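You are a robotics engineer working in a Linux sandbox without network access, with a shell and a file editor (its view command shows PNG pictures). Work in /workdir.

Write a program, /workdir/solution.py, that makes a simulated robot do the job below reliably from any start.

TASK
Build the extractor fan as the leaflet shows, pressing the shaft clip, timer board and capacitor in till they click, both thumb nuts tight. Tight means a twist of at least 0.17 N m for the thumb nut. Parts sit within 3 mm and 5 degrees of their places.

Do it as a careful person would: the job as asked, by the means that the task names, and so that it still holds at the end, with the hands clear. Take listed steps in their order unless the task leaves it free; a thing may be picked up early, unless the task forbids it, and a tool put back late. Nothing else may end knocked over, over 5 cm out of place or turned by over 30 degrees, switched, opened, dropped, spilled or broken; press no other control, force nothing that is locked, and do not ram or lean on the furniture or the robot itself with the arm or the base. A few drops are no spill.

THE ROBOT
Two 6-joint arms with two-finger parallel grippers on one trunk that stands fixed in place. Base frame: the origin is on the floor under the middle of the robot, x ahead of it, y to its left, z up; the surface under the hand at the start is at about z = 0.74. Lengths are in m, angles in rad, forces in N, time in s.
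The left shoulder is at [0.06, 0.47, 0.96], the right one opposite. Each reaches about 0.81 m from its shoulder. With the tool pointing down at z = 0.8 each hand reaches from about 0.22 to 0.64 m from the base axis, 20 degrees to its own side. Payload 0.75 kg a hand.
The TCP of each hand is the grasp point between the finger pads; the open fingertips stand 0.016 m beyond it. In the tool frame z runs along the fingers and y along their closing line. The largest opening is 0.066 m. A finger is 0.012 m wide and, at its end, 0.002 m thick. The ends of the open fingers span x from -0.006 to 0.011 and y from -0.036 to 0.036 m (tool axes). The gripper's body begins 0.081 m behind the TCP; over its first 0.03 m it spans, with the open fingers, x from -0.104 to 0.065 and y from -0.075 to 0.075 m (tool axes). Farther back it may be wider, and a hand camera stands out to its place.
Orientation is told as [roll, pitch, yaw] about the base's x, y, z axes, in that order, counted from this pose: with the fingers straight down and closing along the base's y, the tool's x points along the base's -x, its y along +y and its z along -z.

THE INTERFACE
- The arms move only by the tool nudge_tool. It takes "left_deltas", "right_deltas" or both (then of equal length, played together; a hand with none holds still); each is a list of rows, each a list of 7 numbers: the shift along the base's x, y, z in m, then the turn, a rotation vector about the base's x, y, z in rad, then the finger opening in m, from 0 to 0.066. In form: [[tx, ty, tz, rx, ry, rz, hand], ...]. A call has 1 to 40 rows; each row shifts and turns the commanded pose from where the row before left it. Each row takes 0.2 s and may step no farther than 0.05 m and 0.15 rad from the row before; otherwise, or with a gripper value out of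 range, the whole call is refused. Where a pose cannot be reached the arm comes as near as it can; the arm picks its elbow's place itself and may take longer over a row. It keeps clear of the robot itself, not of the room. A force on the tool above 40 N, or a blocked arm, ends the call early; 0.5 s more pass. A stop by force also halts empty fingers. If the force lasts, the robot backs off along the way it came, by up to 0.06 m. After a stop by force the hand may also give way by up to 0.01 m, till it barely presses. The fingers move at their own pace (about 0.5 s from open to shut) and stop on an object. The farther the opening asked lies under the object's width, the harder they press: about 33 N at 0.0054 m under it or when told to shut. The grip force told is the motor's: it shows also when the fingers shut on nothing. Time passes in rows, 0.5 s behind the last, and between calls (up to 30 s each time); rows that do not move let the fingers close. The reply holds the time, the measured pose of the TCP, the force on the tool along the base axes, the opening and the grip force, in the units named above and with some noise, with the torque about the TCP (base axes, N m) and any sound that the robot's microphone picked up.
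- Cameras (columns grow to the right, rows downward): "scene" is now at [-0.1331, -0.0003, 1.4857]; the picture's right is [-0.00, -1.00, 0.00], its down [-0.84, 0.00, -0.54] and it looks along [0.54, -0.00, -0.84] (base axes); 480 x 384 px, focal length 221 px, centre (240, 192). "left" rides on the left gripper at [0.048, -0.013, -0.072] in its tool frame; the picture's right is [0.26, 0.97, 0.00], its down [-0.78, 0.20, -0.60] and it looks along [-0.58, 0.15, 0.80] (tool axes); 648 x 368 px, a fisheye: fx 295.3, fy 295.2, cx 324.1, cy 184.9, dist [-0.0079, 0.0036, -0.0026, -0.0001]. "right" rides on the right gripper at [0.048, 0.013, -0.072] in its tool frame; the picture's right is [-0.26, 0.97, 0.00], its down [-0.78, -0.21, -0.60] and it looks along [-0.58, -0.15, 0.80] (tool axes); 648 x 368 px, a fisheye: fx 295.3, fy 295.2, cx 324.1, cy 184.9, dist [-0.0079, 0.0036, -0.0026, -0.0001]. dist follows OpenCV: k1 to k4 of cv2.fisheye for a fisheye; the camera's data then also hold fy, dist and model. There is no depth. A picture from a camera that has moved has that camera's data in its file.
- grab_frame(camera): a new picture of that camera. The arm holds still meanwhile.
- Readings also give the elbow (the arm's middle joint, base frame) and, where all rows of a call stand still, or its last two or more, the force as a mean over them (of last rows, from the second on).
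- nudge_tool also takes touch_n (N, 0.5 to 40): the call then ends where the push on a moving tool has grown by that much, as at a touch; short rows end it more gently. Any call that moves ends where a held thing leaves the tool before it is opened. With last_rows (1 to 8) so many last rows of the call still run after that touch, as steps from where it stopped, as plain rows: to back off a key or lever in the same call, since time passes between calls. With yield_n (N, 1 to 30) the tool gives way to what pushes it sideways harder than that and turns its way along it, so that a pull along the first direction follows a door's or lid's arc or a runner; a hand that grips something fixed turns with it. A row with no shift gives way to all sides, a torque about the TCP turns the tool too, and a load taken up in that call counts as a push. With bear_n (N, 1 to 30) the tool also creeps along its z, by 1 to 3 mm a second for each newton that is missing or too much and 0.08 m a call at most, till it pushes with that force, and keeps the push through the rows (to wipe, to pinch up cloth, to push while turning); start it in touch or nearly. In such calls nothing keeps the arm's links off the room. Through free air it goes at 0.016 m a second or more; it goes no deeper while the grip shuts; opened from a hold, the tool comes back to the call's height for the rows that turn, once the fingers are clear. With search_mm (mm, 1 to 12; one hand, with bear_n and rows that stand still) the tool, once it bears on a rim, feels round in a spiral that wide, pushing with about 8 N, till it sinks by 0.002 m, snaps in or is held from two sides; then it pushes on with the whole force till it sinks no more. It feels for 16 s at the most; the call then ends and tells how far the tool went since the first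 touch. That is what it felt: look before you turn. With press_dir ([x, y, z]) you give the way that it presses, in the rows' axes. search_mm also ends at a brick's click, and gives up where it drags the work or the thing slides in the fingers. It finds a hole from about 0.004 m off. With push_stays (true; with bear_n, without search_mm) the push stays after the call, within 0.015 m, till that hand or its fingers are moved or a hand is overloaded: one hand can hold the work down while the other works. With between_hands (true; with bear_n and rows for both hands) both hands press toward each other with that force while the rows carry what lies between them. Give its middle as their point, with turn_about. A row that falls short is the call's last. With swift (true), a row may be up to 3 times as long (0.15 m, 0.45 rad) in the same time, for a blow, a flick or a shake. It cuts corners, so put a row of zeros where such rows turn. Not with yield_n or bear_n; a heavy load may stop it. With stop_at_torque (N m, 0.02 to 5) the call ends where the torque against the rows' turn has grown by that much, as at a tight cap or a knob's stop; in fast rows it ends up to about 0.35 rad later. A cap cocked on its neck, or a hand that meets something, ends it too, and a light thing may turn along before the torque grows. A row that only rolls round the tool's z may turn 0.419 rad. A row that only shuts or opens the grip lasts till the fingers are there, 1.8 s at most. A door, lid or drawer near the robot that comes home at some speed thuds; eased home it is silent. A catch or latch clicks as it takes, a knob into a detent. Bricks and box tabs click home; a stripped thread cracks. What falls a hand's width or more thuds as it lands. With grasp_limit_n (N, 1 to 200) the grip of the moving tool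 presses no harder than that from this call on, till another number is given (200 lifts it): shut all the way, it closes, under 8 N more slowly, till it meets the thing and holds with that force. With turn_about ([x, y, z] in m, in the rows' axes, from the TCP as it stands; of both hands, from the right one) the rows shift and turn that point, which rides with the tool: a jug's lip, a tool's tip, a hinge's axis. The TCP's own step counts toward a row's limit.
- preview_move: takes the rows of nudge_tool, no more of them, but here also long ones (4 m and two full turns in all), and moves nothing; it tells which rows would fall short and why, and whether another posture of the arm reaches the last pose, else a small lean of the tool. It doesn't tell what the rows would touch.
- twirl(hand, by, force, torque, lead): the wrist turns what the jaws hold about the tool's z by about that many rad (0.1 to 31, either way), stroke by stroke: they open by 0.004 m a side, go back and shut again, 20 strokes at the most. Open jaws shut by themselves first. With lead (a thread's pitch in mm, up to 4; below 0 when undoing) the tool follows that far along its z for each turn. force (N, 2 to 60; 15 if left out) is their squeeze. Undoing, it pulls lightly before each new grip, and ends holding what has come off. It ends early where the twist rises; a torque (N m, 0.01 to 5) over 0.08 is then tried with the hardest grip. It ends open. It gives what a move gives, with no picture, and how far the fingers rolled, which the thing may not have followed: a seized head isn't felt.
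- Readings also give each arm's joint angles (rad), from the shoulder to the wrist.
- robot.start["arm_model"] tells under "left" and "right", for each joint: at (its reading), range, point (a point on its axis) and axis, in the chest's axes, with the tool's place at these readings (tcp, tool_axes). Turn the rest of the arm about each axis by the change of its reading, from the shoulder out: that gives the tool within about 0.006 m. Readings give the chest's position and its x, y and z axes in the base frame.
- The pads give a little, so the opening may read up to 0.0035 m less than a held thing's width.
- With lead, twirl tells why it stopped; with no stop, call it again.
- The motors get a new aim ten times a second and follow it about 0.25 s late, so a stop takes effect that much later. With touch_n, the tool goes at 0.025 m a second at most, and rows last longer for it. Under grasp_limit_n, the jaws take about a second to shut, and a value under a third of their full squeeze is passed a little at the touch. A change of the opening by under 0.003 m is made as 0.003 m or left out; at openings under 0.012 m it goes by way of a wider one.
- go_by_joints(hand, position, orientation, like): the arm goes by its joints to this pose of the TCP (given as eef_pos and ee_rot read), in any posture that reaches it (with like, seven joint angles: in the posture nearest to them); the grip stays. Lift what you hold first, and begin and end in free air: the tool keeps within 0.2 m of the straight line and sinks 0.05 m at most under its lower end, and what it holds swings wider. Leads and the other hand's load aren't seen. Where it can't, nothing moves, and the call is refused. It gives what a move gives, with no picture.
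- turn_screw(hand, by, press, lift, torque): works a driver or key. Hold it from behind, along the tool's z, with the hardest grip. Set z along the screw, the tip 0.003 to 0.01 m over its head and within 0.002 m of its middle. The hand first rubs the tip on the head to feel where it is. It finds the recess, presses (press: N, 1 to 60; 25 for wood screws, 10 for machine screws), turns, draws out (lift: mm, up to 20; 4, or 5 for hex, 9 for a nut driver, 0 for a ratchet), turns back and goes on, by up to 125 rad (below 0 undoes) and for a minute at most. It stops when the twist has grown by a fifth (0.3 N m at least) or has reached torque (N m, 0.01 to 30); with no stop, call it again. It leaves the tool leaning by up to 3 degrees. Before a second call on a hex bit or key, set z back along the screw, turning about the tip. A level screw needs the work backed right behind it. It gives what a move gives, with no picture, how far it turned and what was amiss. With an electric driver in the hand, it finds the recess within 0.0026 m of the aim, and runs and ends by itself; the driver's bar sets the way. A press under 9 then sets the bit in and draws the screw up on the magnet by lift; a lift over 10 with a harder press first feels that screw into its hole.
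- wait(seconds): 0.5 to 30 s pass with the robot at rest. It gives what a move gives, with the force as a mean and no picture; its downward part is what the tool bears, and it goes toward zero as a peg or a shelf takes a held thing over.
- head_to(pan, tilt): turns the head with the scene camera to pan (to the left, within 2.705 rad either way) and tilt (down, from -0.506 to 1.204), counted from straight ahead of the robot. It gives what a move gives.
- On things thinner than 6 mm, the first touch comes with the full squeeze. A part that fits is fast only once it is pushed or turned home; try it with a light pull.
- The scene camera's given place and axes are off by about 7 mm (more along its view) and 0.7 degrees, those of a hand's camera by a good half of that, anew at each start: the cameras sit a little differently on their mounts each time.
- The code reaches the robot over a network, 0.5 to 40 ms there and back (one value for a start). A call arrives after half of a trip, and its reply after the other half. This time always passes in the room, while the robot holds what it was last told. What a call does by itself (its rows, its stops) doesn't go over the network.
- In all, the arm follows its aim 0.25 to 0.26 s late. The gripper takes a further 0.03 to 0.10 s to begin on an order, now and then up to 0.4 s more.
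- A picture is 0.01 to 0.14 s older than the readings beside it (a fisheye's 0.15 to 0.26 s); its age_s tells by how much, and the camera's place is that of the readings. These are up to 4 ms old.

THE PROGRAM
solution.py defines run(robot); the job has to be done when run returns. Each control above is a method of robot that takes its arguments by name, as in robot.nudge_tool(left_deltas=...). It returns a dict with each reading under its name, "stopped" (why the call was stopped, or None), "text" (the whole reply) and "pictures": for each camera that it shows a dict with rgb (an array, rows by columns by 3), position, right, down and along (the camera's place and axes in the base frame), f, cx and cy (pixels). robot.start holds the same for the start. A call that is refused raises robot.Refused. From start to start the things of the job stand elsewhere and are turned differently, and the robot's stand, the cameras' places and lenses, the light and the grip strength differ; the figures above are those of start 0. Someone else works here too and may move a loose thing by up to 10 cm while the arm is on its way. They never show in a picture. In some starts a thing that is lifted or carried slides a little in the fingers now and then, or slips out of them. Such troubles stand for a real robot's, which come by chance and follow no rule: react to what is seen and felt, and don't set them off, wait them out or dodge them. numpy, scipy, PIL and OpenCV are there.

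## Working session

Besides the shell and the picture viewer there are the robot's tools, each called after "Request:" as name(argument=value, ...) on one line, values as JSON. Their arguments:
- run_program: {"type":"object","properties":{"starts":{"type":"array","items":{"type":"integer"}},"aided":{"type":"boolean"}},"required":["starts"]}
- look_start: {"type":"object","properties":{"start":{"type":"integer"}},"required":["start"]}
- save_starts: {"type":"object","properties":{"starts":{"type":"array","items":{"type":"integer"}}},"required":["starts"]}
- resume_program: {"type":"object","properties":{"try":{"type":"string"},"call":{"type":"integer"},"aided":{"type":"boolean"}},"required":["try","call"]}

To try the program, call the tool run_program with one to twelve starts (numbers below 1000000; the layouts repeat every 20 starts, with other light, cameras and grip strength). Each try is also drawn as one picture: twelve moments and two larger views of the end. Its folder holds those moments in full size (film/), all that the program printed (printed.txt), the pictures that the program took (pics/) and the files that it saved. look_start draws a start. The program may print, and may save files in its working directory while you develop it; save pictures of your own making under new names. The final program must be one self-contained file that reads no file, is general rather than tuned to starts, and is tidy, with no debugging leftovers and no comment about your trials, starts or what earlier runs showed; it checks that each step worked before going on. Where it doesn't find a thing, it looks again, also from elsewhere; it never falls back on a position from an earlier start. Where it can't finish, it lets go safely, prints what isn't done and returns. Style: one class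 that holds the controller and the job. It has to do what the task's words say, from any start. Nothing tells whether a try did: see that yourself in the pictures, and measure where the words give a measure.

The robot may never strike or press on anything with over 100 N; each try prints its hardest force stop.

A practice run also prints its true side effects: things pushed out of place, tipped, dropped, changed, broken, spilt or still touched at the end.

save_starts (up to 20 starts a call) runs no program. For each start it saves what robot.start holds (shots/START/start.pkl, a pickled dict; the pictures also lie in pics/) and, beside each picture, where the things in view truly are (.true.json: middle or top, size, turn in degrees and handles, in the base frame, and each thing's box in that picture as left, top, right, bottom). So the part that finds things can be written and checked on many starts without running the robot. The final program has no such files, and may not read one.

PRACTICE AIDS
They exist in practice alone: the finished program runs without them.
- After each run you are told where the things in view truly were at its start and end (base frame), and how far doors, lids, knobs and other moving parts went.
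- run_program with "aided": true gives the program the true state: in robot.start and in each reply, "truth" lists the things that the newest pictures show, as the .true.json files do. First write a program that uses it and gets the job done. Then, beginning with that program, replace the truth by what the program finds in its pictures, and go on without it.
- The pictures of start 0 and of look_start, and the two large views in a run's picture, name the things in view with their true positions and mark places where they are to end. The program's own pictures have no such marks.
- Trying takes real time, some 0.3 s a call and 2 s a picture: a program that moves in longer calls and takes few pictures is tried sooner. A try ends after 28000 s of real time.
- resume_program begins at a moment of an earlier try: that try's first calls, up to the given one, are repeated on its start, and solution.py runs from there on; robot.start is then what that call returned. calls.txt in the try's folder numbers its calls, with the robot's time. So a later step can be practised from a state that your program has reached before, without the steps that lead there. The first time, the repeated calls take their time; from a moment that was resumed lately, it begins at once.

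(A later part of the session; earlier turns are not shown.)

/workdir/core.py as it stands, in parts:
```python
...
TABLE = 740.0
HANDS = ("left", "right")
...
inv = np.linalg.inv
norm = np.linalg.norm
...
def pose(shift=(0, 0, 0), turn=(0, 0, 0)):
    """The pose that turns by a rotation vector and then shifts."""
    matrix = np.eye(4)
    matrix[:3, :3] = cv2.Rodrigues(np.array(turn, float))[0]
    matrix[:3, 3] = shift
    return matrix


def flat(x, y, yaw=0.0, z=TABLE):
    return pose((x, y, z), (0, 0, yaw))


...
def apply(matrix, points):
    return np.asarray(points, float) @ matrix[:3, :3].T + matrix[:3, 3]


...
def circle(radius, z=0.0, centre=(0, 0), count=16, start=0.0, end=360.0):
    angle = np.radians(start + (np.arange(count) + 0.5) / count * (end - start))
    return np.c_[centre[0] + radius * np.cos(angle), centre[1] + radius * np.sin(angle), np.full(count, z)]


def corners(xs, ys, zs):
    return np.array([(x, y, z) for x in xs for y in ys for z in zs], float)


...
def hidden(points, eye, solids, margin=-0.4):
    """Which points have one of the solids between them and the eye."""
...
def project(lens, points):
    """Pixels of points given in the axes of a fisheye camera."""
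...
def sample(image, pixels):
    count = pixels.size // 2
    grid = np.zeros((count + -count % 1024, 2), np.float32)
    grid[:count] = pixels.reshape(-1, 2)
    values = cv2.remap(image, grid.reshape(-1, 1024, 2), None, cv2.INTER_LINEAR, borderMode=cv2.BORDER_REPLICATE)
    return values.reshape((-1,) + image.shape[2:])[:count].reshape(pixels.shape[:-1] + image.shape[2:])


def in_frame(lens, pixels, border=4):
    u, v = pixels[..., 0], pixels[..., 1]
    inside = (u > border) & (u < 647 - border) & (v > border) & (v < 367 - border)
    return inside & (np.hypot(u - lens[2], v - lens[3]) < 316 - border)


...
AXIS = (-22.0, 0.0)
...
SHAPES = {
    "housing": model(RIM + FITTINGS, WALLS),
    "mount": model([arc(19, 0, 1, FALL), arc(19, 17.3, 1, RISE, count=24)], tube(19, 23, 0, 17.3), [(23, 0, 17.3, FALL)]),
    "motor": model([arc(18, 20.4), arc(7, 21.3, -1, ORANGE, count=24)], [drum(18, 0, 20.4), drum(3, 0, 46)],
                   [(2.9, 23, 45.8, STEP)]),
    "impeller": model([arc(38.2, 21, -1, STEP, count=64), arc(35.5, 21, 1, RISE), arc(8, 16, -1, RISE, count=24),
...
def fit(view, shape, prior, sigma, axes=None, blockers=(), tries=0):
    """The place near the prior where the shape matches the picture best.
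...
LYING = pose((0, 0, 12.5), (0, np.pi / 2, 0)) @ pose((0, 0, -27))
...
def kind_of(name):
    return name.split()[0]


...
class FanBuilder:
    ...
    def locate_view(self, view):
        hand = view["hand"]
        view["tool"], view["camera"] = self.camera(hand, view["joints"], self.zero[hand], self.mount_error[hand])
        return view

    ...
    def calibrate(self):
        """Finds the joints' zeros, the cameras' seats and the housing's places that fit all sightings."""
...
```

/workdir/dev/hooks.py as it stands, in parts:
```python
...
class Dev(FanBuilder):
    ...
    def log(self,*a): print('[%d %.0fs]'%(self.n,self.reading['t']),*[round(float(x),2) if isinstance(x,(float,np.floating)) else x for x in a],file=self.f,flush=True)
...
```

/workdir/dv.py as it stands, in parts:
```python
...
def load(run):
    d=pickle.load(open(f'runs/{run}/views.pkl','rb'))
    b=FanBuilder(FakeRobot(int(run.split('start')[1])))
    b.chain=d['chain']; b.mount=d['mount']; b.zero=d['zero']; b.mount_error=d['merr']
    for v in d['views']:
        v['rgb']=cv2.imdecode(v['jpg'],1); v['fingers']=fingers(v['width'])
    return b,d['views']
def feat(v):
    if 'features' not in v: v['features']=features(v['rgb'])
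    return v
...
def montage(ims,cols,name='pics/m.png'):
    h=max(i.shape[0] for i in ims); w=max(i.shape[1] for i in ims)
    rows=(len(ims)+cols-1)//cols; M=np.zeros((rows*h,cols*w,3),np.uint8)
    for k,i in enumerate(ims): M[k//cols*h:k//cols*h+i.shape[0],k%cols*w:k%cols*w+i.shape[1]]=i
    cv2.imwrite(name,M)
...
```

Request:
run_program(starts=[10,11,12,13,14,15,16,17,18,19], aided=true)

```text
start 10: the program ran to its end; ended at 101 s after 60 calls; force stops 0; side effects: none; picture: runs/016_start10/film.png
truly, at the start (base frame, m): fan housing middle [0.593, 0.178, 0.782], turned 72.0 degrees; draught flap middle [0.379, -0.013, 0.781], turned -92.0 degrees; rubber motor mount middle [0.578, 0.478, 0.748], turned 37.0 degrees; fan motor middle [0.576, 0.379, 0.763], turned -115.0 degrees; blue impeller middle [0.471, 0.63, 0.75], turned 17.0 degrees; grey inlet ring middle [0.627, 0.599, 0.747], turned 113.0 degrees; round lint filter middle [0.353, -0.221, 0.747], turned -95.0 degrees; grille cover middle [0.635, -0.125, 0.76], turned 80.0 degrees; red shaft clip middle [0.695, 0.322, 0.746], turned 151.0 degrees; timer board middle [0.421, -0.014, 0.779], turned 178.0 degrees; capacitor middle [0.515, 0.019, 0.752], turned -168.0 degrees; thumb nut middle [0.217, 0.324, 0.747], turned -79.0 degrees; thumb nut middle [0.447, 0.277, 0.747], turned -147.0 degrees; small slotted holder middle [0.402, -0.013, 0.756], turned -92.0 degrees
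truly, at the end (base frame, m): fan housing middle [0.593, 0.178, 0.782], turned 72.0 degrees; draught flap middle [0.379, -0.013, 0.781], turned -92.0 degrees; rubber motor mount middle [0.578, 0.478, 0.748], turned 37.0 degrees; fan motor middle [0.576, 0.379, 0.763], turned -115.0 degrees; blue impeller middle [0.471, 0.63, 0.75], turned 17.0 degrees; grey inlet ring middle [0.627, 0.599, 0.747], turned 113.0 degrees; round lint filter middle [0.353, -0.221, 0.747], turned -95.0 degrees; grille cover middle [0.635, -0.125, 0.76], turned 80.0 degrees; red shaft clip middle [0.695, 0.322, 0.746], turned 151.0 degrees; timer board middle [0.421, -0.014, 0.779], turned 178.0 degrees; capacitor middle [0.515, 0.019, 0.752], turned -168.0 degrees; thumb nut middle [0.447, 0.277, 0.747], turned -147.0 degrees; small slotted holder middle [0.402, -0.013, 0.756], turned -92.0 degrees; leaflet middle [0.839, 0.164, 0.873], turned -89.0 degrees

start 11: the program ran to its end; ended at 110 s after 60 calls; force stops 0; side effects: none; picture: runs/016_start11/film.png
truly, at the start (base frame, m): fan housing middle [0.517, 0.221, 0.782], turned 15.0 degrees; draught flap middle [0.413, -0.159, 0.781], turned -96.0 degrees; rubber motor mount middle [0.284, -0.043, 0.748], turned -161.0 degrees; fan motor middle [0.335, 0.144, 0.763], turned 82.0 degrees; blue impeller middle [0.32, 0.239, 0.75], turned -100.0 degrees; grey inlet ring middle [0.303, 0.423, 0.747], turned -72.0 degrees; round lint filter middle [0.331, -0.239, 0.747], turned -49.0 degrees; grille cover middle [0.602, -0.212, 0.76], turned -95.0 degrees; red shaft clip middle [0.49, 0.034, 0.746], turned -142.0 degrees; timer board middle [0.454, -0.163, 0.779], turned 174.0 degrees; capacitor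 middle [0.641, -0.027, 0.752], turned 98.0 degrees; thumb nut middle [0.521, 0.362, 0.747], turned 23.0 degrees; thumb nut middle [0.549, 0.487, 0.747], turned 101.0 degrees; small slotted holder middle [0.435, -0.161, 0.756], turned -96.0 degrees
truly, at the end (base frame, m): fan housing middle [0.517, 0.221, 0.782], turned 15.0 degrees; draught flap middle [0.413, -0.159, 0.781], turned -96.0 degrees; rubber motor mount middle [0.284, -0.043, 0.748], turned -161.0 degrees; fan motor middle [0.335, 0.144, 0.763], turned 82.0 degrees; blue impeller middle [0.32, 0.239, 0.75], turned -100.0 degrees; grey inlet ring middle [0.303, 0.423, 0.747], turned -72.0 degrees; round lint filter middle [0.331, -0.239, 0.747], turned -49.0 degrees; grille cover middle [0.602, -0.212, 0.76], turned -95.0 degrees; red shaft clip middle [0.49, 0.034, 0.746], turned -142.0 degrees; timer board middle [0.454, -0.163, 0.779], turned 174.0 degrees; capacitor middle [0.641, -0.027, 0.752], turned 98.0 degrees; thumb nut middle [0.521, 0.362, 0.747], turned 23.0 degrees; thumb nut middle [0.549, 0.487, 0.747], turned 101.0 degrees; small slotted holder middle [0.435, -0.161, 0.756], turned -96.0 degrees

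start 12: the program ran to its end; ended at 112 s after 60 calls; force stops 0; side effects: none; picture: runs/016_start12/film.png
truly, at the start (base frame, m): fan housing middle [0.374, 0.075, 0.782], turned 102.0 degrees; draught flap middle [0.365, -0.104, 0.781], turned -87.0 degrees; rubber motor mount middle [0.471, 0.27, 0.748], turned -172.0 degrees; fan motor middle [0.522, 0.168, 0.763], turned -161.0 degrees; blue impeller middle [0.355, 0.378, 0.75], turned 155.0 degrees; grey inlet ring middle [0.578, 0.362, 0.747], turned -7.0 degrees; round lint filter middle [0.338, -0.283, 0.747], turned -129.0 degrees; grille cover middle [0.51, -0.273, 0.76], turned -75.0 degrees; red shaft clip middle [0.543, -0.004, 0.746], turned -178.0 degrees; timer board middle [0.406, -0.102, 0.779], turned -177.0 degrees; capacitor middle [0.571, -0.113, 0.752], turned 86.0 degrees; thumb nut middle [0.408, 0.234, 0.747], turned -38.0 degrees; thumb nut middle [0.609, 0.159, 0.747], turned 51.0 degrees; small slotted holder middle [0.388, -0.103, 0.756], turned -87.0 degrees
truly, at the end (base frame, m): fan housing middle [0.374, 0.075, 0.782], turned 102.0 degrees; draught flap middle [0.365, -0.104, 0.781], turned -87.0 degrees; rubber motor mount middle [0.471, 0.27, 0.748], turned -172.0 degrees; fan motor middle [0.522, 0.168, 0.763], turned -161.0 degrees; blue impeller middle [0.355, 0.378, 0.75], turned 155.0 degrees; grey inlet ring middle [0.578, 0.362, 0.747], turned -7.0 degrees; round lint filter middle [0.338, -0.283, 0.747], turned -129.0 degrees; grille cover middle [0.51, -0.273, 0.76], turned -75.0 degrees; red shaft clip middle [0.543, -0.004, 0.746], turned -178.0 degrees; timer board middle [0.406, -0.102, 0.779], turned -177.0 degrees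; capacitor middle [0.571, -0.113, 0.752], turned 86.0 degrees; thumb nut middle [0.408, 0.234, 0.747], turned -38.0 degrees; thumb nut middle [0.609, 0.159, 0.747], turned 51.0 degrees; small slotted holder middle [0.388, -0.103, 0.756], turned -87.0 degrees

start 13: the program ran to its end; ended at 100 s after 60 calls; force stops 0; side effects: none; picture: runs/016_start13/film.png
truly, at the start (base frame, m): fan housing middle [0.593, 0.096, 0.782], turned -7.0 degrees; draught flap middle [0.344, -0.101, 0.781], turned -82.0 degrees; rubber motor mount middle [0.618, 0.541, 0.748], turned -59.0 degrees; fan motor middle [0.271, 0.271, 0.763], turned 174.0 degrees; blue impeller middle [0.348, 0.18, 0.75], turned -89.0 degrees; grey inlet ring middle [0.606, 0.361, 0.747], turned 68.0 degrees; round lint filter middle [0.399, -0.255, 0.747], turned -125.0 degrees; grille cover middle [0.615, -0.214, 0.76], turned 94.0 degrees; red shaft clip middle [0.475, -0.048, 0.746], turned -25.0 degrees; timer board middle [0.385, -0.095, 0.779], turned -172.0 degrees; capacitor middle [0.335, 0.082, 0.752], turned -154.0 degrees; thumb nut middle [0.555, 0.252, 0.747], turned -101.0 degrees; thumb nut middle [0.491, 0.35, 0.747], turned -21.0 degrees; small slotted holder middle [0.367, -0.098, 0.756], turned -82.0 degrees
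truly, at the end (base frame, m): fan housing middle [0.593, 0.096, 0.782], turned -7.0 degrees; draught flap middle [0.344, -0.101, 0.781], turned -82.0 degrees; rubber motor mount middle [0.618, 0.541, 0.748], turned -59.0 degrees; fan motor middle [0.271, 0.271, 0.763], turned 174.0 degrees; blue impeller middle [0.348, 0.18, 0.75], turned -89.0 degrees; grey inlet ring middle [0.606, 0.361, 0.747], turned 68.0 degrees; round lint filter middle [0.399, -0.255, 0.747], turned -125.0 degrees; grille cover middle [0.615, -0.214, 0.76], turned 94.0 degrees; red shaft clip middle [0.475, -0.048, 0.746], turned -25.0 degrees; timer board middle [0.385, -0.095, 0.779], turned -172.0 degrees; capacitor middle [0.335, 0.082, 0.752], turned -154.0 degrees; thumb nut middle [0.555, 0.252, 0.747], turned -101.0 degrees; thumb nut middle [0.491, 0.35, 0.747], turned -21.0 degrees; small slotted holder middle [0.367, -0.098, 0.756], turned -82.0 degrees; leaflet middle [0.842, 0.118, 0.873], turned -94.0 degrees

start 14: the program ran to its end; ended at 107 s after 60 calls; force stops 0; side effects: none; picture: runs/016_start14/film.png
truly, at the start (base frame, m): fan housing middle [0.418, 0.341, 0.782], turned 2.0 degrees; draught flap middle [0.55, 0.105, 0.781], turned -64.0 degrees; rubber motor mount middle [0.429, 0.166, 0.748], turned -155.0 degrees; fan motor middle [0.571, 0.331, 0.763], turned -138.0 degrees; blue impeller middle [0.319, 0.558, 0.75], turned 142.0 degrees; grey inlet ring middle [0.616, 0.455, 0.747], turned 144.0 degrees; round lint filter middle [0.39, -0.18, 0.747], turned -83.0 degrees; grille cover middle [0.565, -0.057, 0.76], turned -11.0 degrees; timer board middle [0.587, 0.124, 0.779], turned -154.0 degrees; capacitor middle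 [0.439, 0.083, 0.752], turned -126.0 degrees; thumb nut middle [0.481, 0.542, 0.747], turned -146.0 degrees; small slotted holder middle [0.57, 0.115, 0.756], turned -64.0 degrees
truly, at the end (base frame, m): fan housing middle [0.418, 0.341, 0.782], turned 2.0 degrees; draught flap middle [0.55, 0.105, 0.781], turned -64.0 degrees; rubber motor mount middle [0.429, 0.166, 0.748], turned -155.0 degrees; fan motor middle [0.571, 0.331, 0.763], turned -138.0 degrees; blue impeller middle [0.319, 0.558, 0.75], turned 142.0 degrees; grey inlet ring middle [0.616, 0.455, 0.747], turned 144.0 degrees; round lint filter middle [0.39, -0.18, 0.747], turned -83.0 degrees; grille cover middle [0.565, -0.057, 0.76], turned -11.0 degrees; red shaft clip middle [0.565, 0.244, 0.746], turned -108.0 degrees; timer board middle [0.587, 0.124, 0.779], turned -154.0 degrees; capacitor middle [0.439, 0.083, 0.752], turned -126.0 degrees; thumb nut middle [0.628, 0.241, 0.747], turned -106.0 degrees; small slotted holder middle [0.57, 0.115, 0.756], turned -64.0 degrees

start 15: the program ran to its end; ended at 107 s after 60 calls; force stops 0; side effects: none; picture: runs/016_start15/film.png
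truly, at the start (base frame, m): fan housing middle [0.512, 0.198, 0.782], turned -90.0 degrees; draught flap middle [0.391, -0.032, 0.781], turned -73.0 degrees; rubber motor mount middle [0.698, 0.439, 0.748], turned -79.0 degrees; fan motor middle [0.39, 0.196, 0.763], turned 177.0 degrees; blue impeller middle [0.388, 0.39, 0.75], turned 55.0 degrees; grey inlet ring middle [0.592, 0.374, 0.747], turned -84.0 degrees; round lint filter middle [0.525, -0.29, 0.747], turned -61.0 degrees; grille cover middle [0.598, -0.14, 0.76], turned -3.0 degrees; red shaft clip middle [0.536, 0.508, 0.746], turned -38.0 degrees; timer board middle [0.431, -0.02, 0.779], turned -163.0 degrees; capacitor middle [0.587, 0.006, 0.752], turned 180.0 degrees; thumb nut middle [0.354, 0.476, 0.747], turned 136.0 degrees; thumb nut middle [0.658, 0.238, 0.747], turned -111.0 degrees; small slotted holder middle [0.413, -0.025, 0.756], turned -73.0 degrees
truly, at the end (base frame, m): fan housing middle [0.512, 0.198, 0.782], turned -90.0 degrees; draught flap middle [0.391, -0.032, 0.781], turned -73.0 degrees; rubber motor mount middle [0.698, 0.439, 0.748], turned -79.0 degrees; fan motor middle [0.39, 0.196, 0.763], turned 177.0 degrees; blue impeller middle [0.388, 0.39, 0.75], turned 55.0 degrees; grey inlet ring middle [0.592, 0.374, 0.747], turned -84.0 degrees; round lint filter middle [0.525, -0.29, 0.747], turned -61.0 degrees; grille cover middle [0.598, -0.14, 0.76], turned -3.0 degrees; red shaft clip middle [0.536, 0.508, 0.746], turned -38.0 degrees; timer board middle [0.431, -0.02, 0.779], turned -163.0 degrees; capacitor middle [0.587, 0.006, 0.752], turned 180.0 degrees; thumb nut middle [0.354, 0.476, 0.747], turned 136.0 degrees; thumb nut middle [0.658, 0.238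, 0.747], turned -111.0 degrees; small slotted holder middle [0.413, -0.025, 0.756], turned -73.0 degrees

start 16: the program ran to its end; ended at 111 s after 60 calls; force stops 0; side effects: none; picture: runs/016_start16/film.png
truly, at the start (base frame, m): fan housing middle [0.354, 0.134, 0.782], turned 88.0 degrees; draught flap middle [0.433, -0.056, 0.781], turned -101.0 degrees; rubber motor mount middle [0.323, -0.045, 0.748], turned 155.0 degrees; fan motor middle [0.358, 0.362, 0.763], turned -85.0 degrees; blue impeller middle [0.345, 0.48, 0.75], turned 0.0 degrees; grey inlet ring middle [0.503, 0.365, 0.747], turned -22.0 degrees; round lint filter middle [0.468, -0.245, 0.747], turned 0.0 degrees; grille cover middle [0.609, -0.123, 0.76], turned 88.0 degrees; timer board middle [0.474, -0.064, 0.779], turned 169.0 degrees; capacitor middle [0.503, 0.101, 0.752], turned 170.0 degrees; thumb nut middle [0.514, 0.248, 0.747], turned 5.0 degrees; thumb nut middle [0.561, 0.155, 0.747], turned 56.0 degrees; small slotted holder middle [0.456, -0.061, 0.756], turned -101.0 degrees
truly, at the end (base frame, m): fan housing middle [0.354, 0.134, 0.782], turned 88.0 degrees; draught flap middle [0.433, -0.056, 0.781], turned -101.0 degrees; rubber motor mount middle [0.323, -0.045, 0.748], turned 155.0 degrees; fan motor middle [0.358, 0.362, 0.763], turned -85.0 degrees; blue impeller middle [0.345, 0.48, 0.75], turned 0.0 degrees; grey inlet ring middle [0.503, 0.365, 0.747], turned -22.0 degrees; round lint filter middle [0.468, -0.245, 0.747], turned 0.0 degrees; grille cover middle [0.609, -0.123, 0.76], turned 88.0 degrees; timer board middle [0.474, -0.064, 0.779], turned 169.0 degrees; capacitor middle [0.503, 0.101, 0.752], turned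 170.0 degrees; thumb nut middle [0.514, 0.248, 0.747], turned 5.0 degrees; thumb nut middle [0.561, 0.155, 0.747], turned 56.0 degrees; small slotted holder middle [0.456, -0.061, 0.756], turned -101.0 degrees

start 17: the program ran to its end; ended at 110 s after 60 calls; force stops 0; side effects: none; picture: runs/016_start17/film.png
truly, at the start (base frame, m): fan housing middle [0.392, 0.028, 0.782], turned -178.0 degrees; draught flap middle [0.436, -0.19, 0.781], turned -90.0 degrees; rubber motor mount middle [0.639, 0.146, 0.748], turned -142.0 degrees; fan motor middle [0.531, 0.002, 0.763], turned 146.0 degrees; blue impeller middle [0.412, 0.196, 0.75], turned 67.0 degrees; grey inlet ring middle [0.739, 0.34, 0.747], turned -62.0 degrees; round lint filter middle [0.364, -0.426, 0.747], turned 33.0 degrees; grille cover middle [0.627, -0.229, 0.76], turned 112.0 degrees; red shaft clip middle [0.342, 0.362, 0.746], turned 6.0 degrees; timer board middle [0.478, -0.19, 0.779], turned -180.0 degrees; capacitor middle [0.371, -0.289, 0.752], turned 141.0 degrees; thumb nut middle [0.575, 0.233, 0.747], turned 150.0 degrees; thumb nut middle [0.412, 0.393, 0.747], turned 3.0 degrees; small slotted holder middle [0.459, -0.19, 0.756], turned -90.0 degrees
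truly, at the end (base frame, m): fan housing middle [0.392, 0.028, 0.782], turned -178.0 degrees; draught flap middle [0.436, -0.19, 0.781], turned -90.0 degrees; rubber motor mount middle [0.639, 0.146, 0.748], turned -142.0 degrees; fan motor middle [0.531, 0.002, 0.763], turned 146.0 degrees; blue impeller middle [0.412, 0.196, 0.75], turned 67.0 degrees; grey inlet ring middle [0.739, 0.34, 0.747], turned -62.0 degrees; round lint filter middle [0.364, -0.426, 0.747], turned 33.0 degrees; grille cover middle [0.627, -0.229, 0.76], turned 112.0 degrees; red shaft clip middle [0.342, 0.362, 0.746], turned 6.0 degrees; timer board middle [0.478, -0.19, 0.779], turned -180.0 degrees; capacitor middle [0.371, -0.289, 0.752], turned 141.0 degrees; thumb nut middle [0.412, 0.393, 0.747], turned 3.0 degrees; small slotted holder middle [0.459, -0.19, 0.756], turned -90.0 degrees

start 18: the program ran to its end; ended at 106 s after 60 calls; force stops 0; side effects: none; picture: runs/016_start18/film.png
truly, at the start (base frame, m): fan housing middle [0.527, 0.113, 0.782], turned -90.0 degrees; draught flap middle [0.361, -0.102, 0.781], turned -65.0 degrees; rubber motor mount middle [0.279, 0.444, 0.748], turned -168.0 degrees; fan motor middle [0.576, 0.285, 0.763], turned 44.0 degrees; blue impeller middle [0.479, 0.315, 0.75], turned -141.0 degrees; grey inlet ring middle [0.693, 0.443, 0.747], turned -50.0 degrees; round lint filter middle [0.293, -0.283, 0.747], turned -23.0 degrees; grille cover middle [0.605, -0.231, 0.76], turned -177.0 degrees; red shaft clip middle [0.412, 0.004, 0.746], turned 76.0 degrees; timer board middle [0.398, -0.084, 0.779], turned -155.0 degrees; capacitor middle [0.601, -0.04, 0.752], turned -165.0 degrees; thumb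 nut middle [0.355, 0.104, 0.747], turned 144.0 degrees; small slotted holder middle [0.381, -0.092, 0.756], turned -65.0 degrees
truly, at the end (base frame, m): fan housing middle [0.527, 0.113, 0.782], turned -90.0 degrees; draught flap middle [0.361, -0.102, 0.781], turned -65.0 degrees; rubber motor mount middle [0.279, 0.444, 0.748], turned -168.0 degrees; fan motor middle [0.576, 0.285, 0.763], turned 44.0 degrees; blue impeller middle [0.479, 0.315, 0.75], turned -141.0 degrees; grey inlet ring middle [0.693, 0.443, 0.747], turned -50.0 degrees; round lint filter middle [0.293, -0.283, 0.747], turned -23.0 degrees; grille cover middle [0.605, -0.231, 0.76], turned -177.0 degrees; red shaft clip middle [0.412, 0.004, 0.746], turned 76.0 degrees; timer board middle [0.398, -0.084, 0.779], turned -155.0 degrees; capacitor middle [0.601, -0.04, 0.752], turned -165.0 degrees; thumb nut middle [0.697, 0.162, 0.747], turned -121.0 degrees; thumb nut middle [0.355, 0.104, 0.747], turned 144.0 degrees; small slotted holder middle [0.381, -0.092, 0.756], turned -65.0 degrees

start 19: the program ran to its end; ended at 108 s after 60 calls; force stops 0; side effects: none; picture: runs/016_start19/film.png
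truly, at the start (base frame, m): fan housing middle [0.372, 0.162, 0.782], turned -90.0 degrees; draught flap middle [0.444, -0.008, 0.781], turned -112.0 degrees; rubber motor mount middle [0.512, 0.319, 0.748], turned -121.0 degrees; fan motor middle [0.361, 0.44, 0.763], turned 145.0 degrees; blue impeller middle [0.647, 0.681, 0.75], turned -175.0 degrees; grey inlet ring middle [0.586, 0.484, 0.747], turned -3.0 degrees; round lint filter middle [0.599, -0.28, 0.747], turned 102.0 degrees; grille cover middle [0.696, -0.102, 0.76], turned -84.0 degrees; red shaft clip middle [0.496, 0.135, 0.746], turned -77.0 degrees; timer board middle [0.483, -0.024, 0.779], turned 158.0 degrees; capacitor middle [0.342, -0.109, 0.752], turned 19.0 degrees; thumb nut middle [0.428, 0.313, 0.747], turned -152.0 degrees; small slotted holder middle [0.466, -0.017, 0.756], turned -112.0 degrees
truly, at the end (base frame, m): fan housing middle [0.372, 0.162, 0.782], turned -90.0 degrees; draught flap middle [0.444, -0.008, 0.781], turned -112.0 degrees; rubber motor mount middle [0.512, 0.319, 0.748], turned -121.0 degrees; fan motor middle [0.361, 0.44, 0.763], turned 145.0 degrees; blue impeller middle [0.647, 0.681, 0.75], turned -175.0 degrees; grey inlet ring middle [0.586, 0.484, 0.747], turned -3.0 degrees; round lint filter middle [0.599, -0.28, 0.747], turned 102.0 degrees; grille cover middle [0.696, -0.102, 0.76], turned -84.0 degrees; red shaft clip middle [0.496, 0.135, 0.746], turned -77.0 degrees; timer board middle [0.483, -0.024, 0.779], turned 158.0 degrees; capacitor middle [0.342, -0.109, 0.752], turned 19.0 degrees; thumb nut middle [0.428, 0.313, 0.747], turned -152.0 degrees; thumb nut middle [0.592, 0.133, 0.747], turned -107.0 degrees; small slotted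 holder middle [0.466, -0.017, 0.756], turned -112.0 degrees
```

```bash
cd /workdir && cat > ds.py <<'EOF'
"dataset helpers: survey runs of all 20 layouts"
from dv import *
NAMES={'fan housing':'housing','draught flap':'flap','rubber motor mount':'mount','fan motor':'motor','blue impeller':'impeller','grey inlet ring':'ring','round lint filter':'filter','grille cover':'cover','red shaft clip':'clip','timer board':'board','capacitor':'capacitor','thumb nut':'nut','small slotted holder':'holder'}
def runof(s): return f'015_start{s}' if s<10 else f'016_start{s}'
def true_where(views):
    W={}
    for v in views:
        for t in v['truth']:
            n=NAMES.get(t['name'])
            if not n: continue
            c=np.array(t['centre'])*1000; yaw=np.radians(t['yaw'])
            T=flat(c[0],c[1],yaw,750. if n in('flap','board') else TABLE)
            if n=='housing': T=T@pose((0,-11.5,0))
            if n=='capacitor': T=T@pose(turn=(0,0,np.pi))@LYING
            if n=='board': T=T@pose((-5.5,0,0),(0,0.02,0))
            if n=='nut': n='nut 1' if 'nut 1' not in W or norm(W['nut 1'][:2,3]-T[:2,3])<5 else 'nut 2'
            W.setdefault(n,T)
    return W
def data(s):
    b,V=load(runof(s)); st=pickle.load(open(f'runs/{runof(s)}/state60.pkl','rb'))
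    b.sightings=st['sightings']; return b,V,true_where(V)
def layouts():
    try: return pickle.load(open('layouts.pkl','rb'))
    except FileNotFoundError:
        L={s:data(s)[2] for s in range(20)}; pickle.dump(L,open('layouts.pkl','wb')); return L
EOF
cat > t22.py <<'EOF'
from ds import *
L=layouts()
for s in range(20):
    b,V,W=data(s); b.where['housing']=W['housing']; m=norm(b.calibrate(),axis=1)
    print(s,len(W),'H err',(b.where['housing']-W['housing'])[:2,3],'resid',np.round(np.sort(m)[-3:],1),len(m))
EOF
python3 t22.py; python3 dv.py 015_start6 "range(41,61)" 0.5 4
```

```text
0 14 H err [3.77 0.24] resid [2.9 3.4 3.8] 16
1 14 H err [-2.56 -1.92] resid [3.4 3.7 4.9] 16
2 14 H err [ 2.78 -3.02] resid [2.6 2.6 3.5] 16
3 14 H err [ 0.11 -0.64] resid [3.3 3.8 3.8] 16
4 14 H err [-2.72  4.25] resid [1.9 2.1 2.8] 16
5 14 H err [ 3.05 -2.86] resid [2.7 2.9 2.9] 16
6 14 H err [-3.3  -1.38] resid [ 9.4 10.8 29.9] 16
7 14 H err [3.32 0.27] resid [2.5 4.  4.5] 16
8 14 H err [12.96  1.86] resid [ 5.   6.3 10.1] 16
9 14 H err [-0.01  5.98] resid [2.1 2.7 2.7] 16
10 14 H err [ 4.95 -1.67] resid [2.6 2.7 4. ] 16
11 14 H err [-9.17  9.35] resid [3.1 3.2 3.5] 16
12 14 H err [ 0.87 -2.43] resid [2.2 2.4 2.4] 16
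13 14 H err [ 3.2  -5.41] resid [2.7 2.7 3. ] 16
14 14 H err [ 7.41 -5.54] resid [2.4 2.5 2.8] 16
15 14 H err [ 6.72 -5.3 ] resid [3.2 3.5 3.6] 16
16 14 H err [-4.08 -1.56] resid [3.2 3.5 5.5] 16
17 14 H err [2.27 0.21] resid [2.7 2.7 4.4] 16
18 14 H err [4.17 4.04] resid [2.1 2.5 3. ] 16
19 14 H err [1.02 1.7 ] resid [3.6 3.7 4. ] 16
```

View /workdir/pics/m.png

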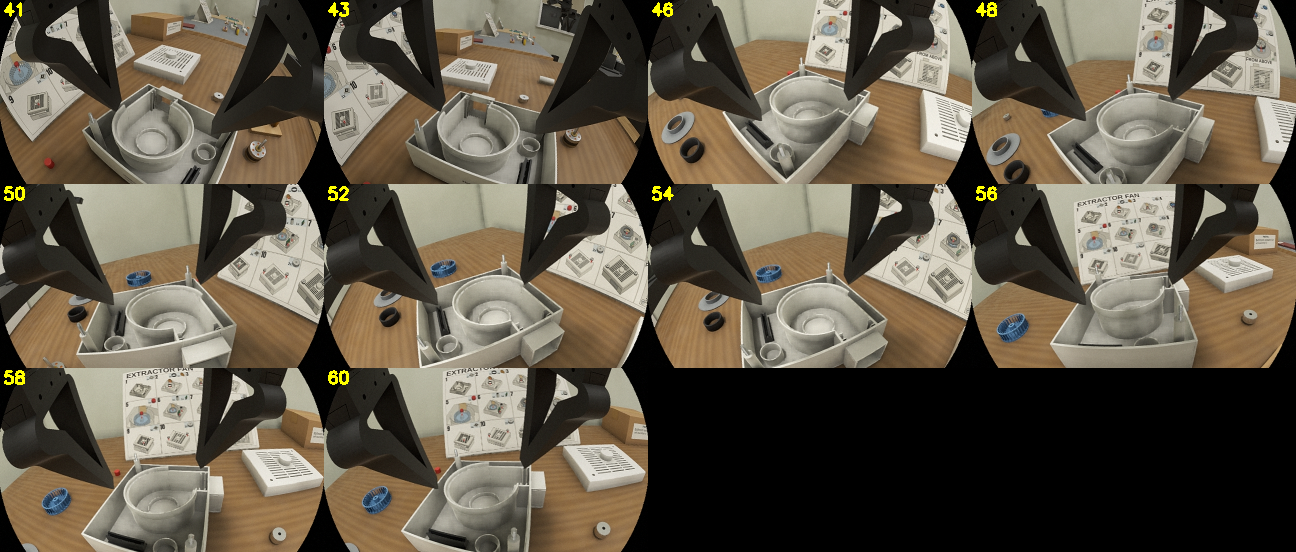

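```bash
cd /workdir
cat > t23.py <<'EOF'
from ds import *
ims=[]
for s,k in((0,0),(6,1),(10,6),(16,7),(13,3),(8,8)):
    b,V,W=data(s); v=b.locate_view(V[k])
    if k==0: print([ (np.round(b.chain[h]['points'][1]) ) for h in HANDS])
    rgb=cv2.GaussianBlur(v['rgb'].astype(np.float32),(0,0),0.8)+8
    L=np.log(rgb); warm=L[...,0]-L[...,2]; green=L[...,1]-(L[...,0]+L[...,2])/2; bright=L.mean(2)
    G=corners(np.arange(200,720,10),np.arange(-400,650,10),(TABLE,)); P=project(v['lens'],apply(inv(v['camera']),G))
    ok=in_frame(v['lens'],P)&~hidden(apply(inv(v['tool']),G),apply(inv(v['tool']),v['camera'][:3,3]),v['fingers'],2)
    F=np.dstack([warm,green,bright]); w=np.median(sample(F,P[ok]),0); print(s,w,np.percentile(sample(F,P[ok]),[25,75],axis=0).ravel())
    d=F-w
    im=np.dstack([128+d[...,0]/w[0]*128,128+d[...,1]*600,128+d[...,2]*100]).clip(0,255).astype(np.uint8)
    ims+=[v['rgb'][::-1,::-1,::-1],cv2.cvtColor(im[::-1,::-1,0].copy(),8),cv2.cvtColor(im[::-1,::-1,1].copy(),8)]
montage([cv2.resize(i,None,fx=.66,fy=.66,interpolation=cv2.INTER_AREA) for i in ims],3)
for s in range(20):
    b,_=load(runof(s)); print(np.round(b.chain['left']['points'][1]),np.round(b.chain['right']['points'][1]),end=' ')
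EOF
python3 t23.py
```

```text
[array([ 60., 470., 960.]), array([  60., -470.,  960.])]
0 [0.46 0.05 4.68] [0.33 0.02 4.6  0.5  0.06 4.78]
6 [0.61 0.06 4.56] [0.48 0.04 4.44 0.65 0.07 4.7 ]
10 [0.54 0.06 4.94] [0.38 0.03 4.87 0.59 0.07 5.06]
16 [0.44 0.03 5.06] [0.34 0.01 4.93 0.54 0.05 5.17]
13 [0.66 0.05 4.71] [0.59 0.04 4.52 0.73 0.07 4.83]
8 [0.6  0.06 4.76] [0.08 0.01 4.7  0.64 0.07 5.24]
[ 60. 470. 960.] [  60. -470.  960.] [ 60. 470. 960.] [  60. -470.  960.] [ 60. 470. 960.] [  60. -470.  960.] [ 60. 470. 960.] [  60. -470.  960.] [ 60. 470. 960.] [  60. -470.  960.] [ 60. 470. 960.] [  60. -470.  960.] [ 60. 470. 960.] [  60. -470.  960.] [ 60. 470. 960.] [  60. -470.  960.] [ 60. 470. 960.] [  60. -470.  960.] [ 60. 470. 960.] [  60. -470.  960.] [ 60. 470. 960.] [  60. -470.  960.] [ 60. 470. 960.] [  60. -470.  960.] [ 60. 470. 960.] [  60. -470.  960.] [ 60. 470. 960.] [  60. -470.  960.] [ 60. 470. 960.] [  60. -470.  960.] [ 60. 470. 960.] [  60. -470.  960.] [ 60. 470. 960.] [  60. -470.  960.] [ 60. 470. 960.] [  60. -470.  960.] [ 60. 470. 960.] [  60. -470.  960.] [ 60. 470. 960.] [  60. -470.  960.] 
```

View /workdir/pics/m.png

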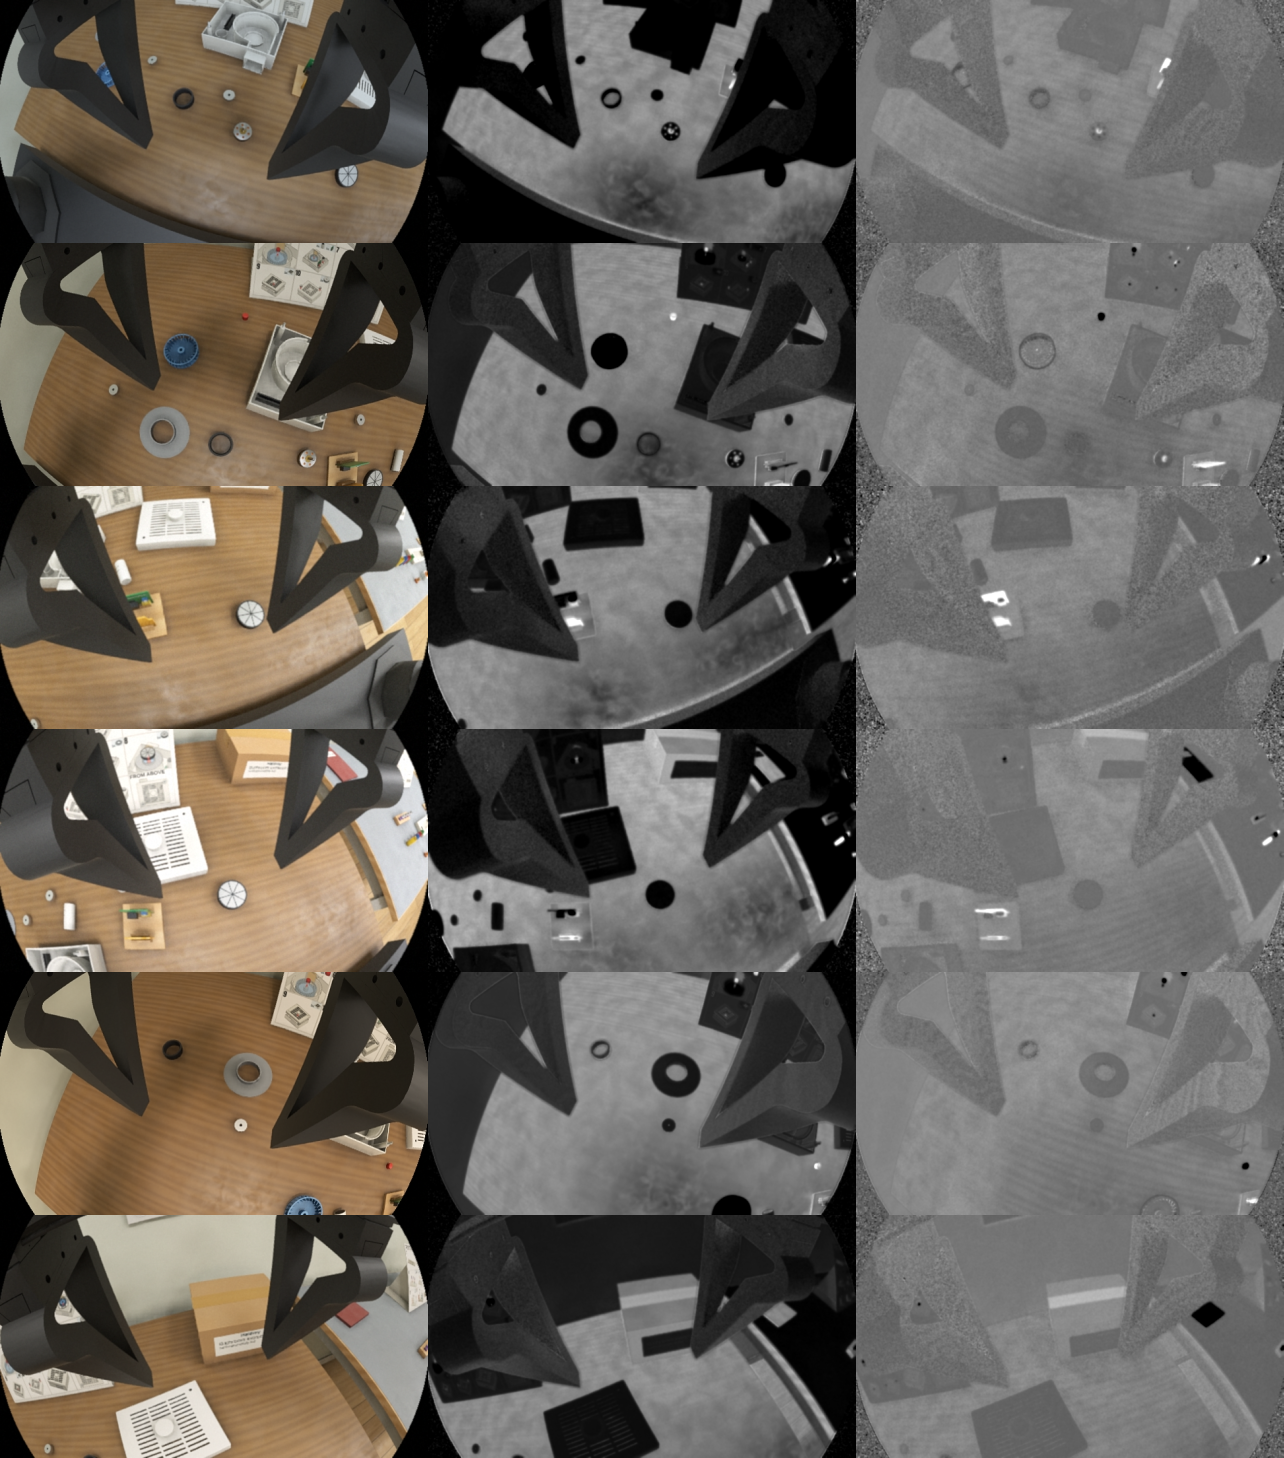

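```bash
cd /workdir && cat > t24.py <<'EOF'
from ds import *
from collections import defaultdict
R=defaultdict(list)
PR={'mount':circle(21,17.3),'motor':circle(14,20.4),'impeller':circle(22,8),'clip':circle(3,11),'ring':circle(40,2.4),'filter':circle(16,14),'nut':circle(8,14),'cover':corners((-75,75),(-40,0,40),(26,)),
 'flap':corners((-12,0,12),(0,),(25,35,45)),'board':corners((0,),(-15,0,15),(42,50)),'holder':corners((-30,30),(-35,0,35),(10,)),'capacitor':corners((-12,),(-4,0,4),(15,25,35)),'housing':circle(38,4,AXIS)}
for s in range(20):
    b,V,W=data(s); b.where=dict(W)
    for v in V[:12]:
        v=feat(b.locate_view(v))
        L=np.log(cv2.GaussianBlur(v['rgb'].astype(np.float32),(0,0),0.8)+8)
        F=np.dstack([L[...,0]-L[...,2],L[...,1]-(L[...,0]+L[...,2])/2,L.mean(2)])
        def vis(G):
            P=project(v['lens'],apply(inv(v['camera']),G)); return P,in_frame(v['lens'],P,10)&~hidden(apply(inv(v['tool']),G),apply(inv(v['tool']),v['camera'][:3,3]),v['fingers'],2)
        P,ok=vis(corners(np.arange(200,720,15),np.arange(-400,650,15),(TABLE,))); S=sample(F,P[ok])
        w=np.median(S[S[:,0]>np.percentile(S[:,0],45)],0)
        R['wood'].append(S[::20]-w)
        for n,T in W.items():
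            k=kind_of(n); P,ok=vis(apply(T,PR[k]))
            if not ok.all() or norm(T[:2,3]-v['camera'][:2,3])>330 or v['n']%3: continue
            f=fit(v,SHAPES[k],T,np.array([6,6,1,.3,.3,3.]),pose(T[:3,3]),tries=600)
            R[k+' match'].append([[f['match'],f['found'],norm(f['change'][:2])]])
            P,ok=vis(apply(f['place'],PR[k])); R[k].append([np.median(sample(F,P),0)-w])
for k in sorted(R):
    a=np.vstack(R[k]); print('%-16s'%k,len(a),*[np.percentile(a[:,i],[5,50,95]) for i in range(3)])
EOF
python3 t24.py
```

```text
board            16 [-0.64 -0.51 -0.4 ] [0.09 0.23 0.33] [-0.26 -0.05  0.29]
board match      16 [0.5  0.68 0.79] [54.19 70.83 81.17] [ 1.08  3.65 11.44]
capacitor        24 [-0.62 -0.54 -0.51] [-0.06 -0.05 -0.03] [0.55 0.65 0.83]
capacitor match  24 [0.71 0.82 0.94] [ 89.26 109.37 131.97] [1.97 3.54 9.83]
clip             20 [0.02 0.44 0.55] [-0.47 -0.42 -0.29] [-0.18 -0.02  0.32]
clip match       20 [0.6  0.72 0.94] [24.48 29.61 38.34] [ 0.77  3.2  10.76]
cover            10 [-0.57 -0.52 -0.44] [-0.05 -0.04 -0.03] [0.49 0.61 0.71]
cover match      10 [0.74 0.82 0.89] [323.61 371.6  404.1 ] [1.82 7.01 9.27]
filter           22 [-0.59 -0.55 -0.49] [-0.05 -0.04 -0.04] [0.41 0.54 0.64]
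filter match     22 [0.53 0.65 0.92] [ 71.88  94.15 132.36] [1.26 3.44 8.04]
flap             15 [0.12 0.26 0.62] [0.08 0.15 0.26] [-0.14  0.17  0.29]
flap match       15 [0.45 0.76 0.88] [39.03 66.54 78.94] [ 1.45  5.01 10.78]
holder           10 [-0.17 -0.1  -0.04] [0.   0.01 0.02] [0.25 0.3  0.39]
holder match     10 [0.75 0.87 0.94] [71.12 90.34 98.11] [1.13 3.85 7.79]
housing          21 [-0.55 -0.53 -0.46] [-0.05 -0.04 -0.03] [0.22 0.38 0.51]
housing match    21 [0.75 0.83 0.9 ] [248.05 344.11 406.03] [ 2.12  4.25 10.35]
impeller         16 [-1.25 -1.19 -0.98] [-0.06 -0.03 -0.02] [-0.08  0.14  0.42]
impeller match   16 [0.68 0.82 0.87] [156.01 184.61 204.78] [ 1.21  5.23 10.09]
motor            19 [-0.53 -0.44 -0.41] [-0.06 -0.05 -0.04] [0.18 0.36 0.79]
motor match      19 [0.55 0.74 0.83] [58.61 79.12 89.34] [ 1.76  4.14 11.53]
mount            19 [-0.47 -0.4  -0.3 ] [-0.06 -0.05 -0.04] [-0.79 -0.48 -0.27]
mount match      19 [0.42 0.69 0.82] [ 55.09  88.5  108.6 ] [ 2.92  4.75 12.58]
nut              36 [-0.62 -0.56 -0.52] [-0.06 -0.04 -0.02] [0.46 0.62 0.9 ]
nut match        36 [0.85 0.93 0.97] [51.   55.7  58.42] [ 2.3   4.3  14.96]
ring             14 [-0.62 -0.61 -0.58] [-0.06 -0.05 -0.04] [0.14 0.31 0.49]
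ring match       14 [0.88 0.91 0.94] [119.07 124.96 127.53] [ 2.86  5.76 11.75]
wood             8802 [-0.55 -0.05  0.05] [-0.05 -0.01  0.01] [-0.2   0.06  0.53]
```

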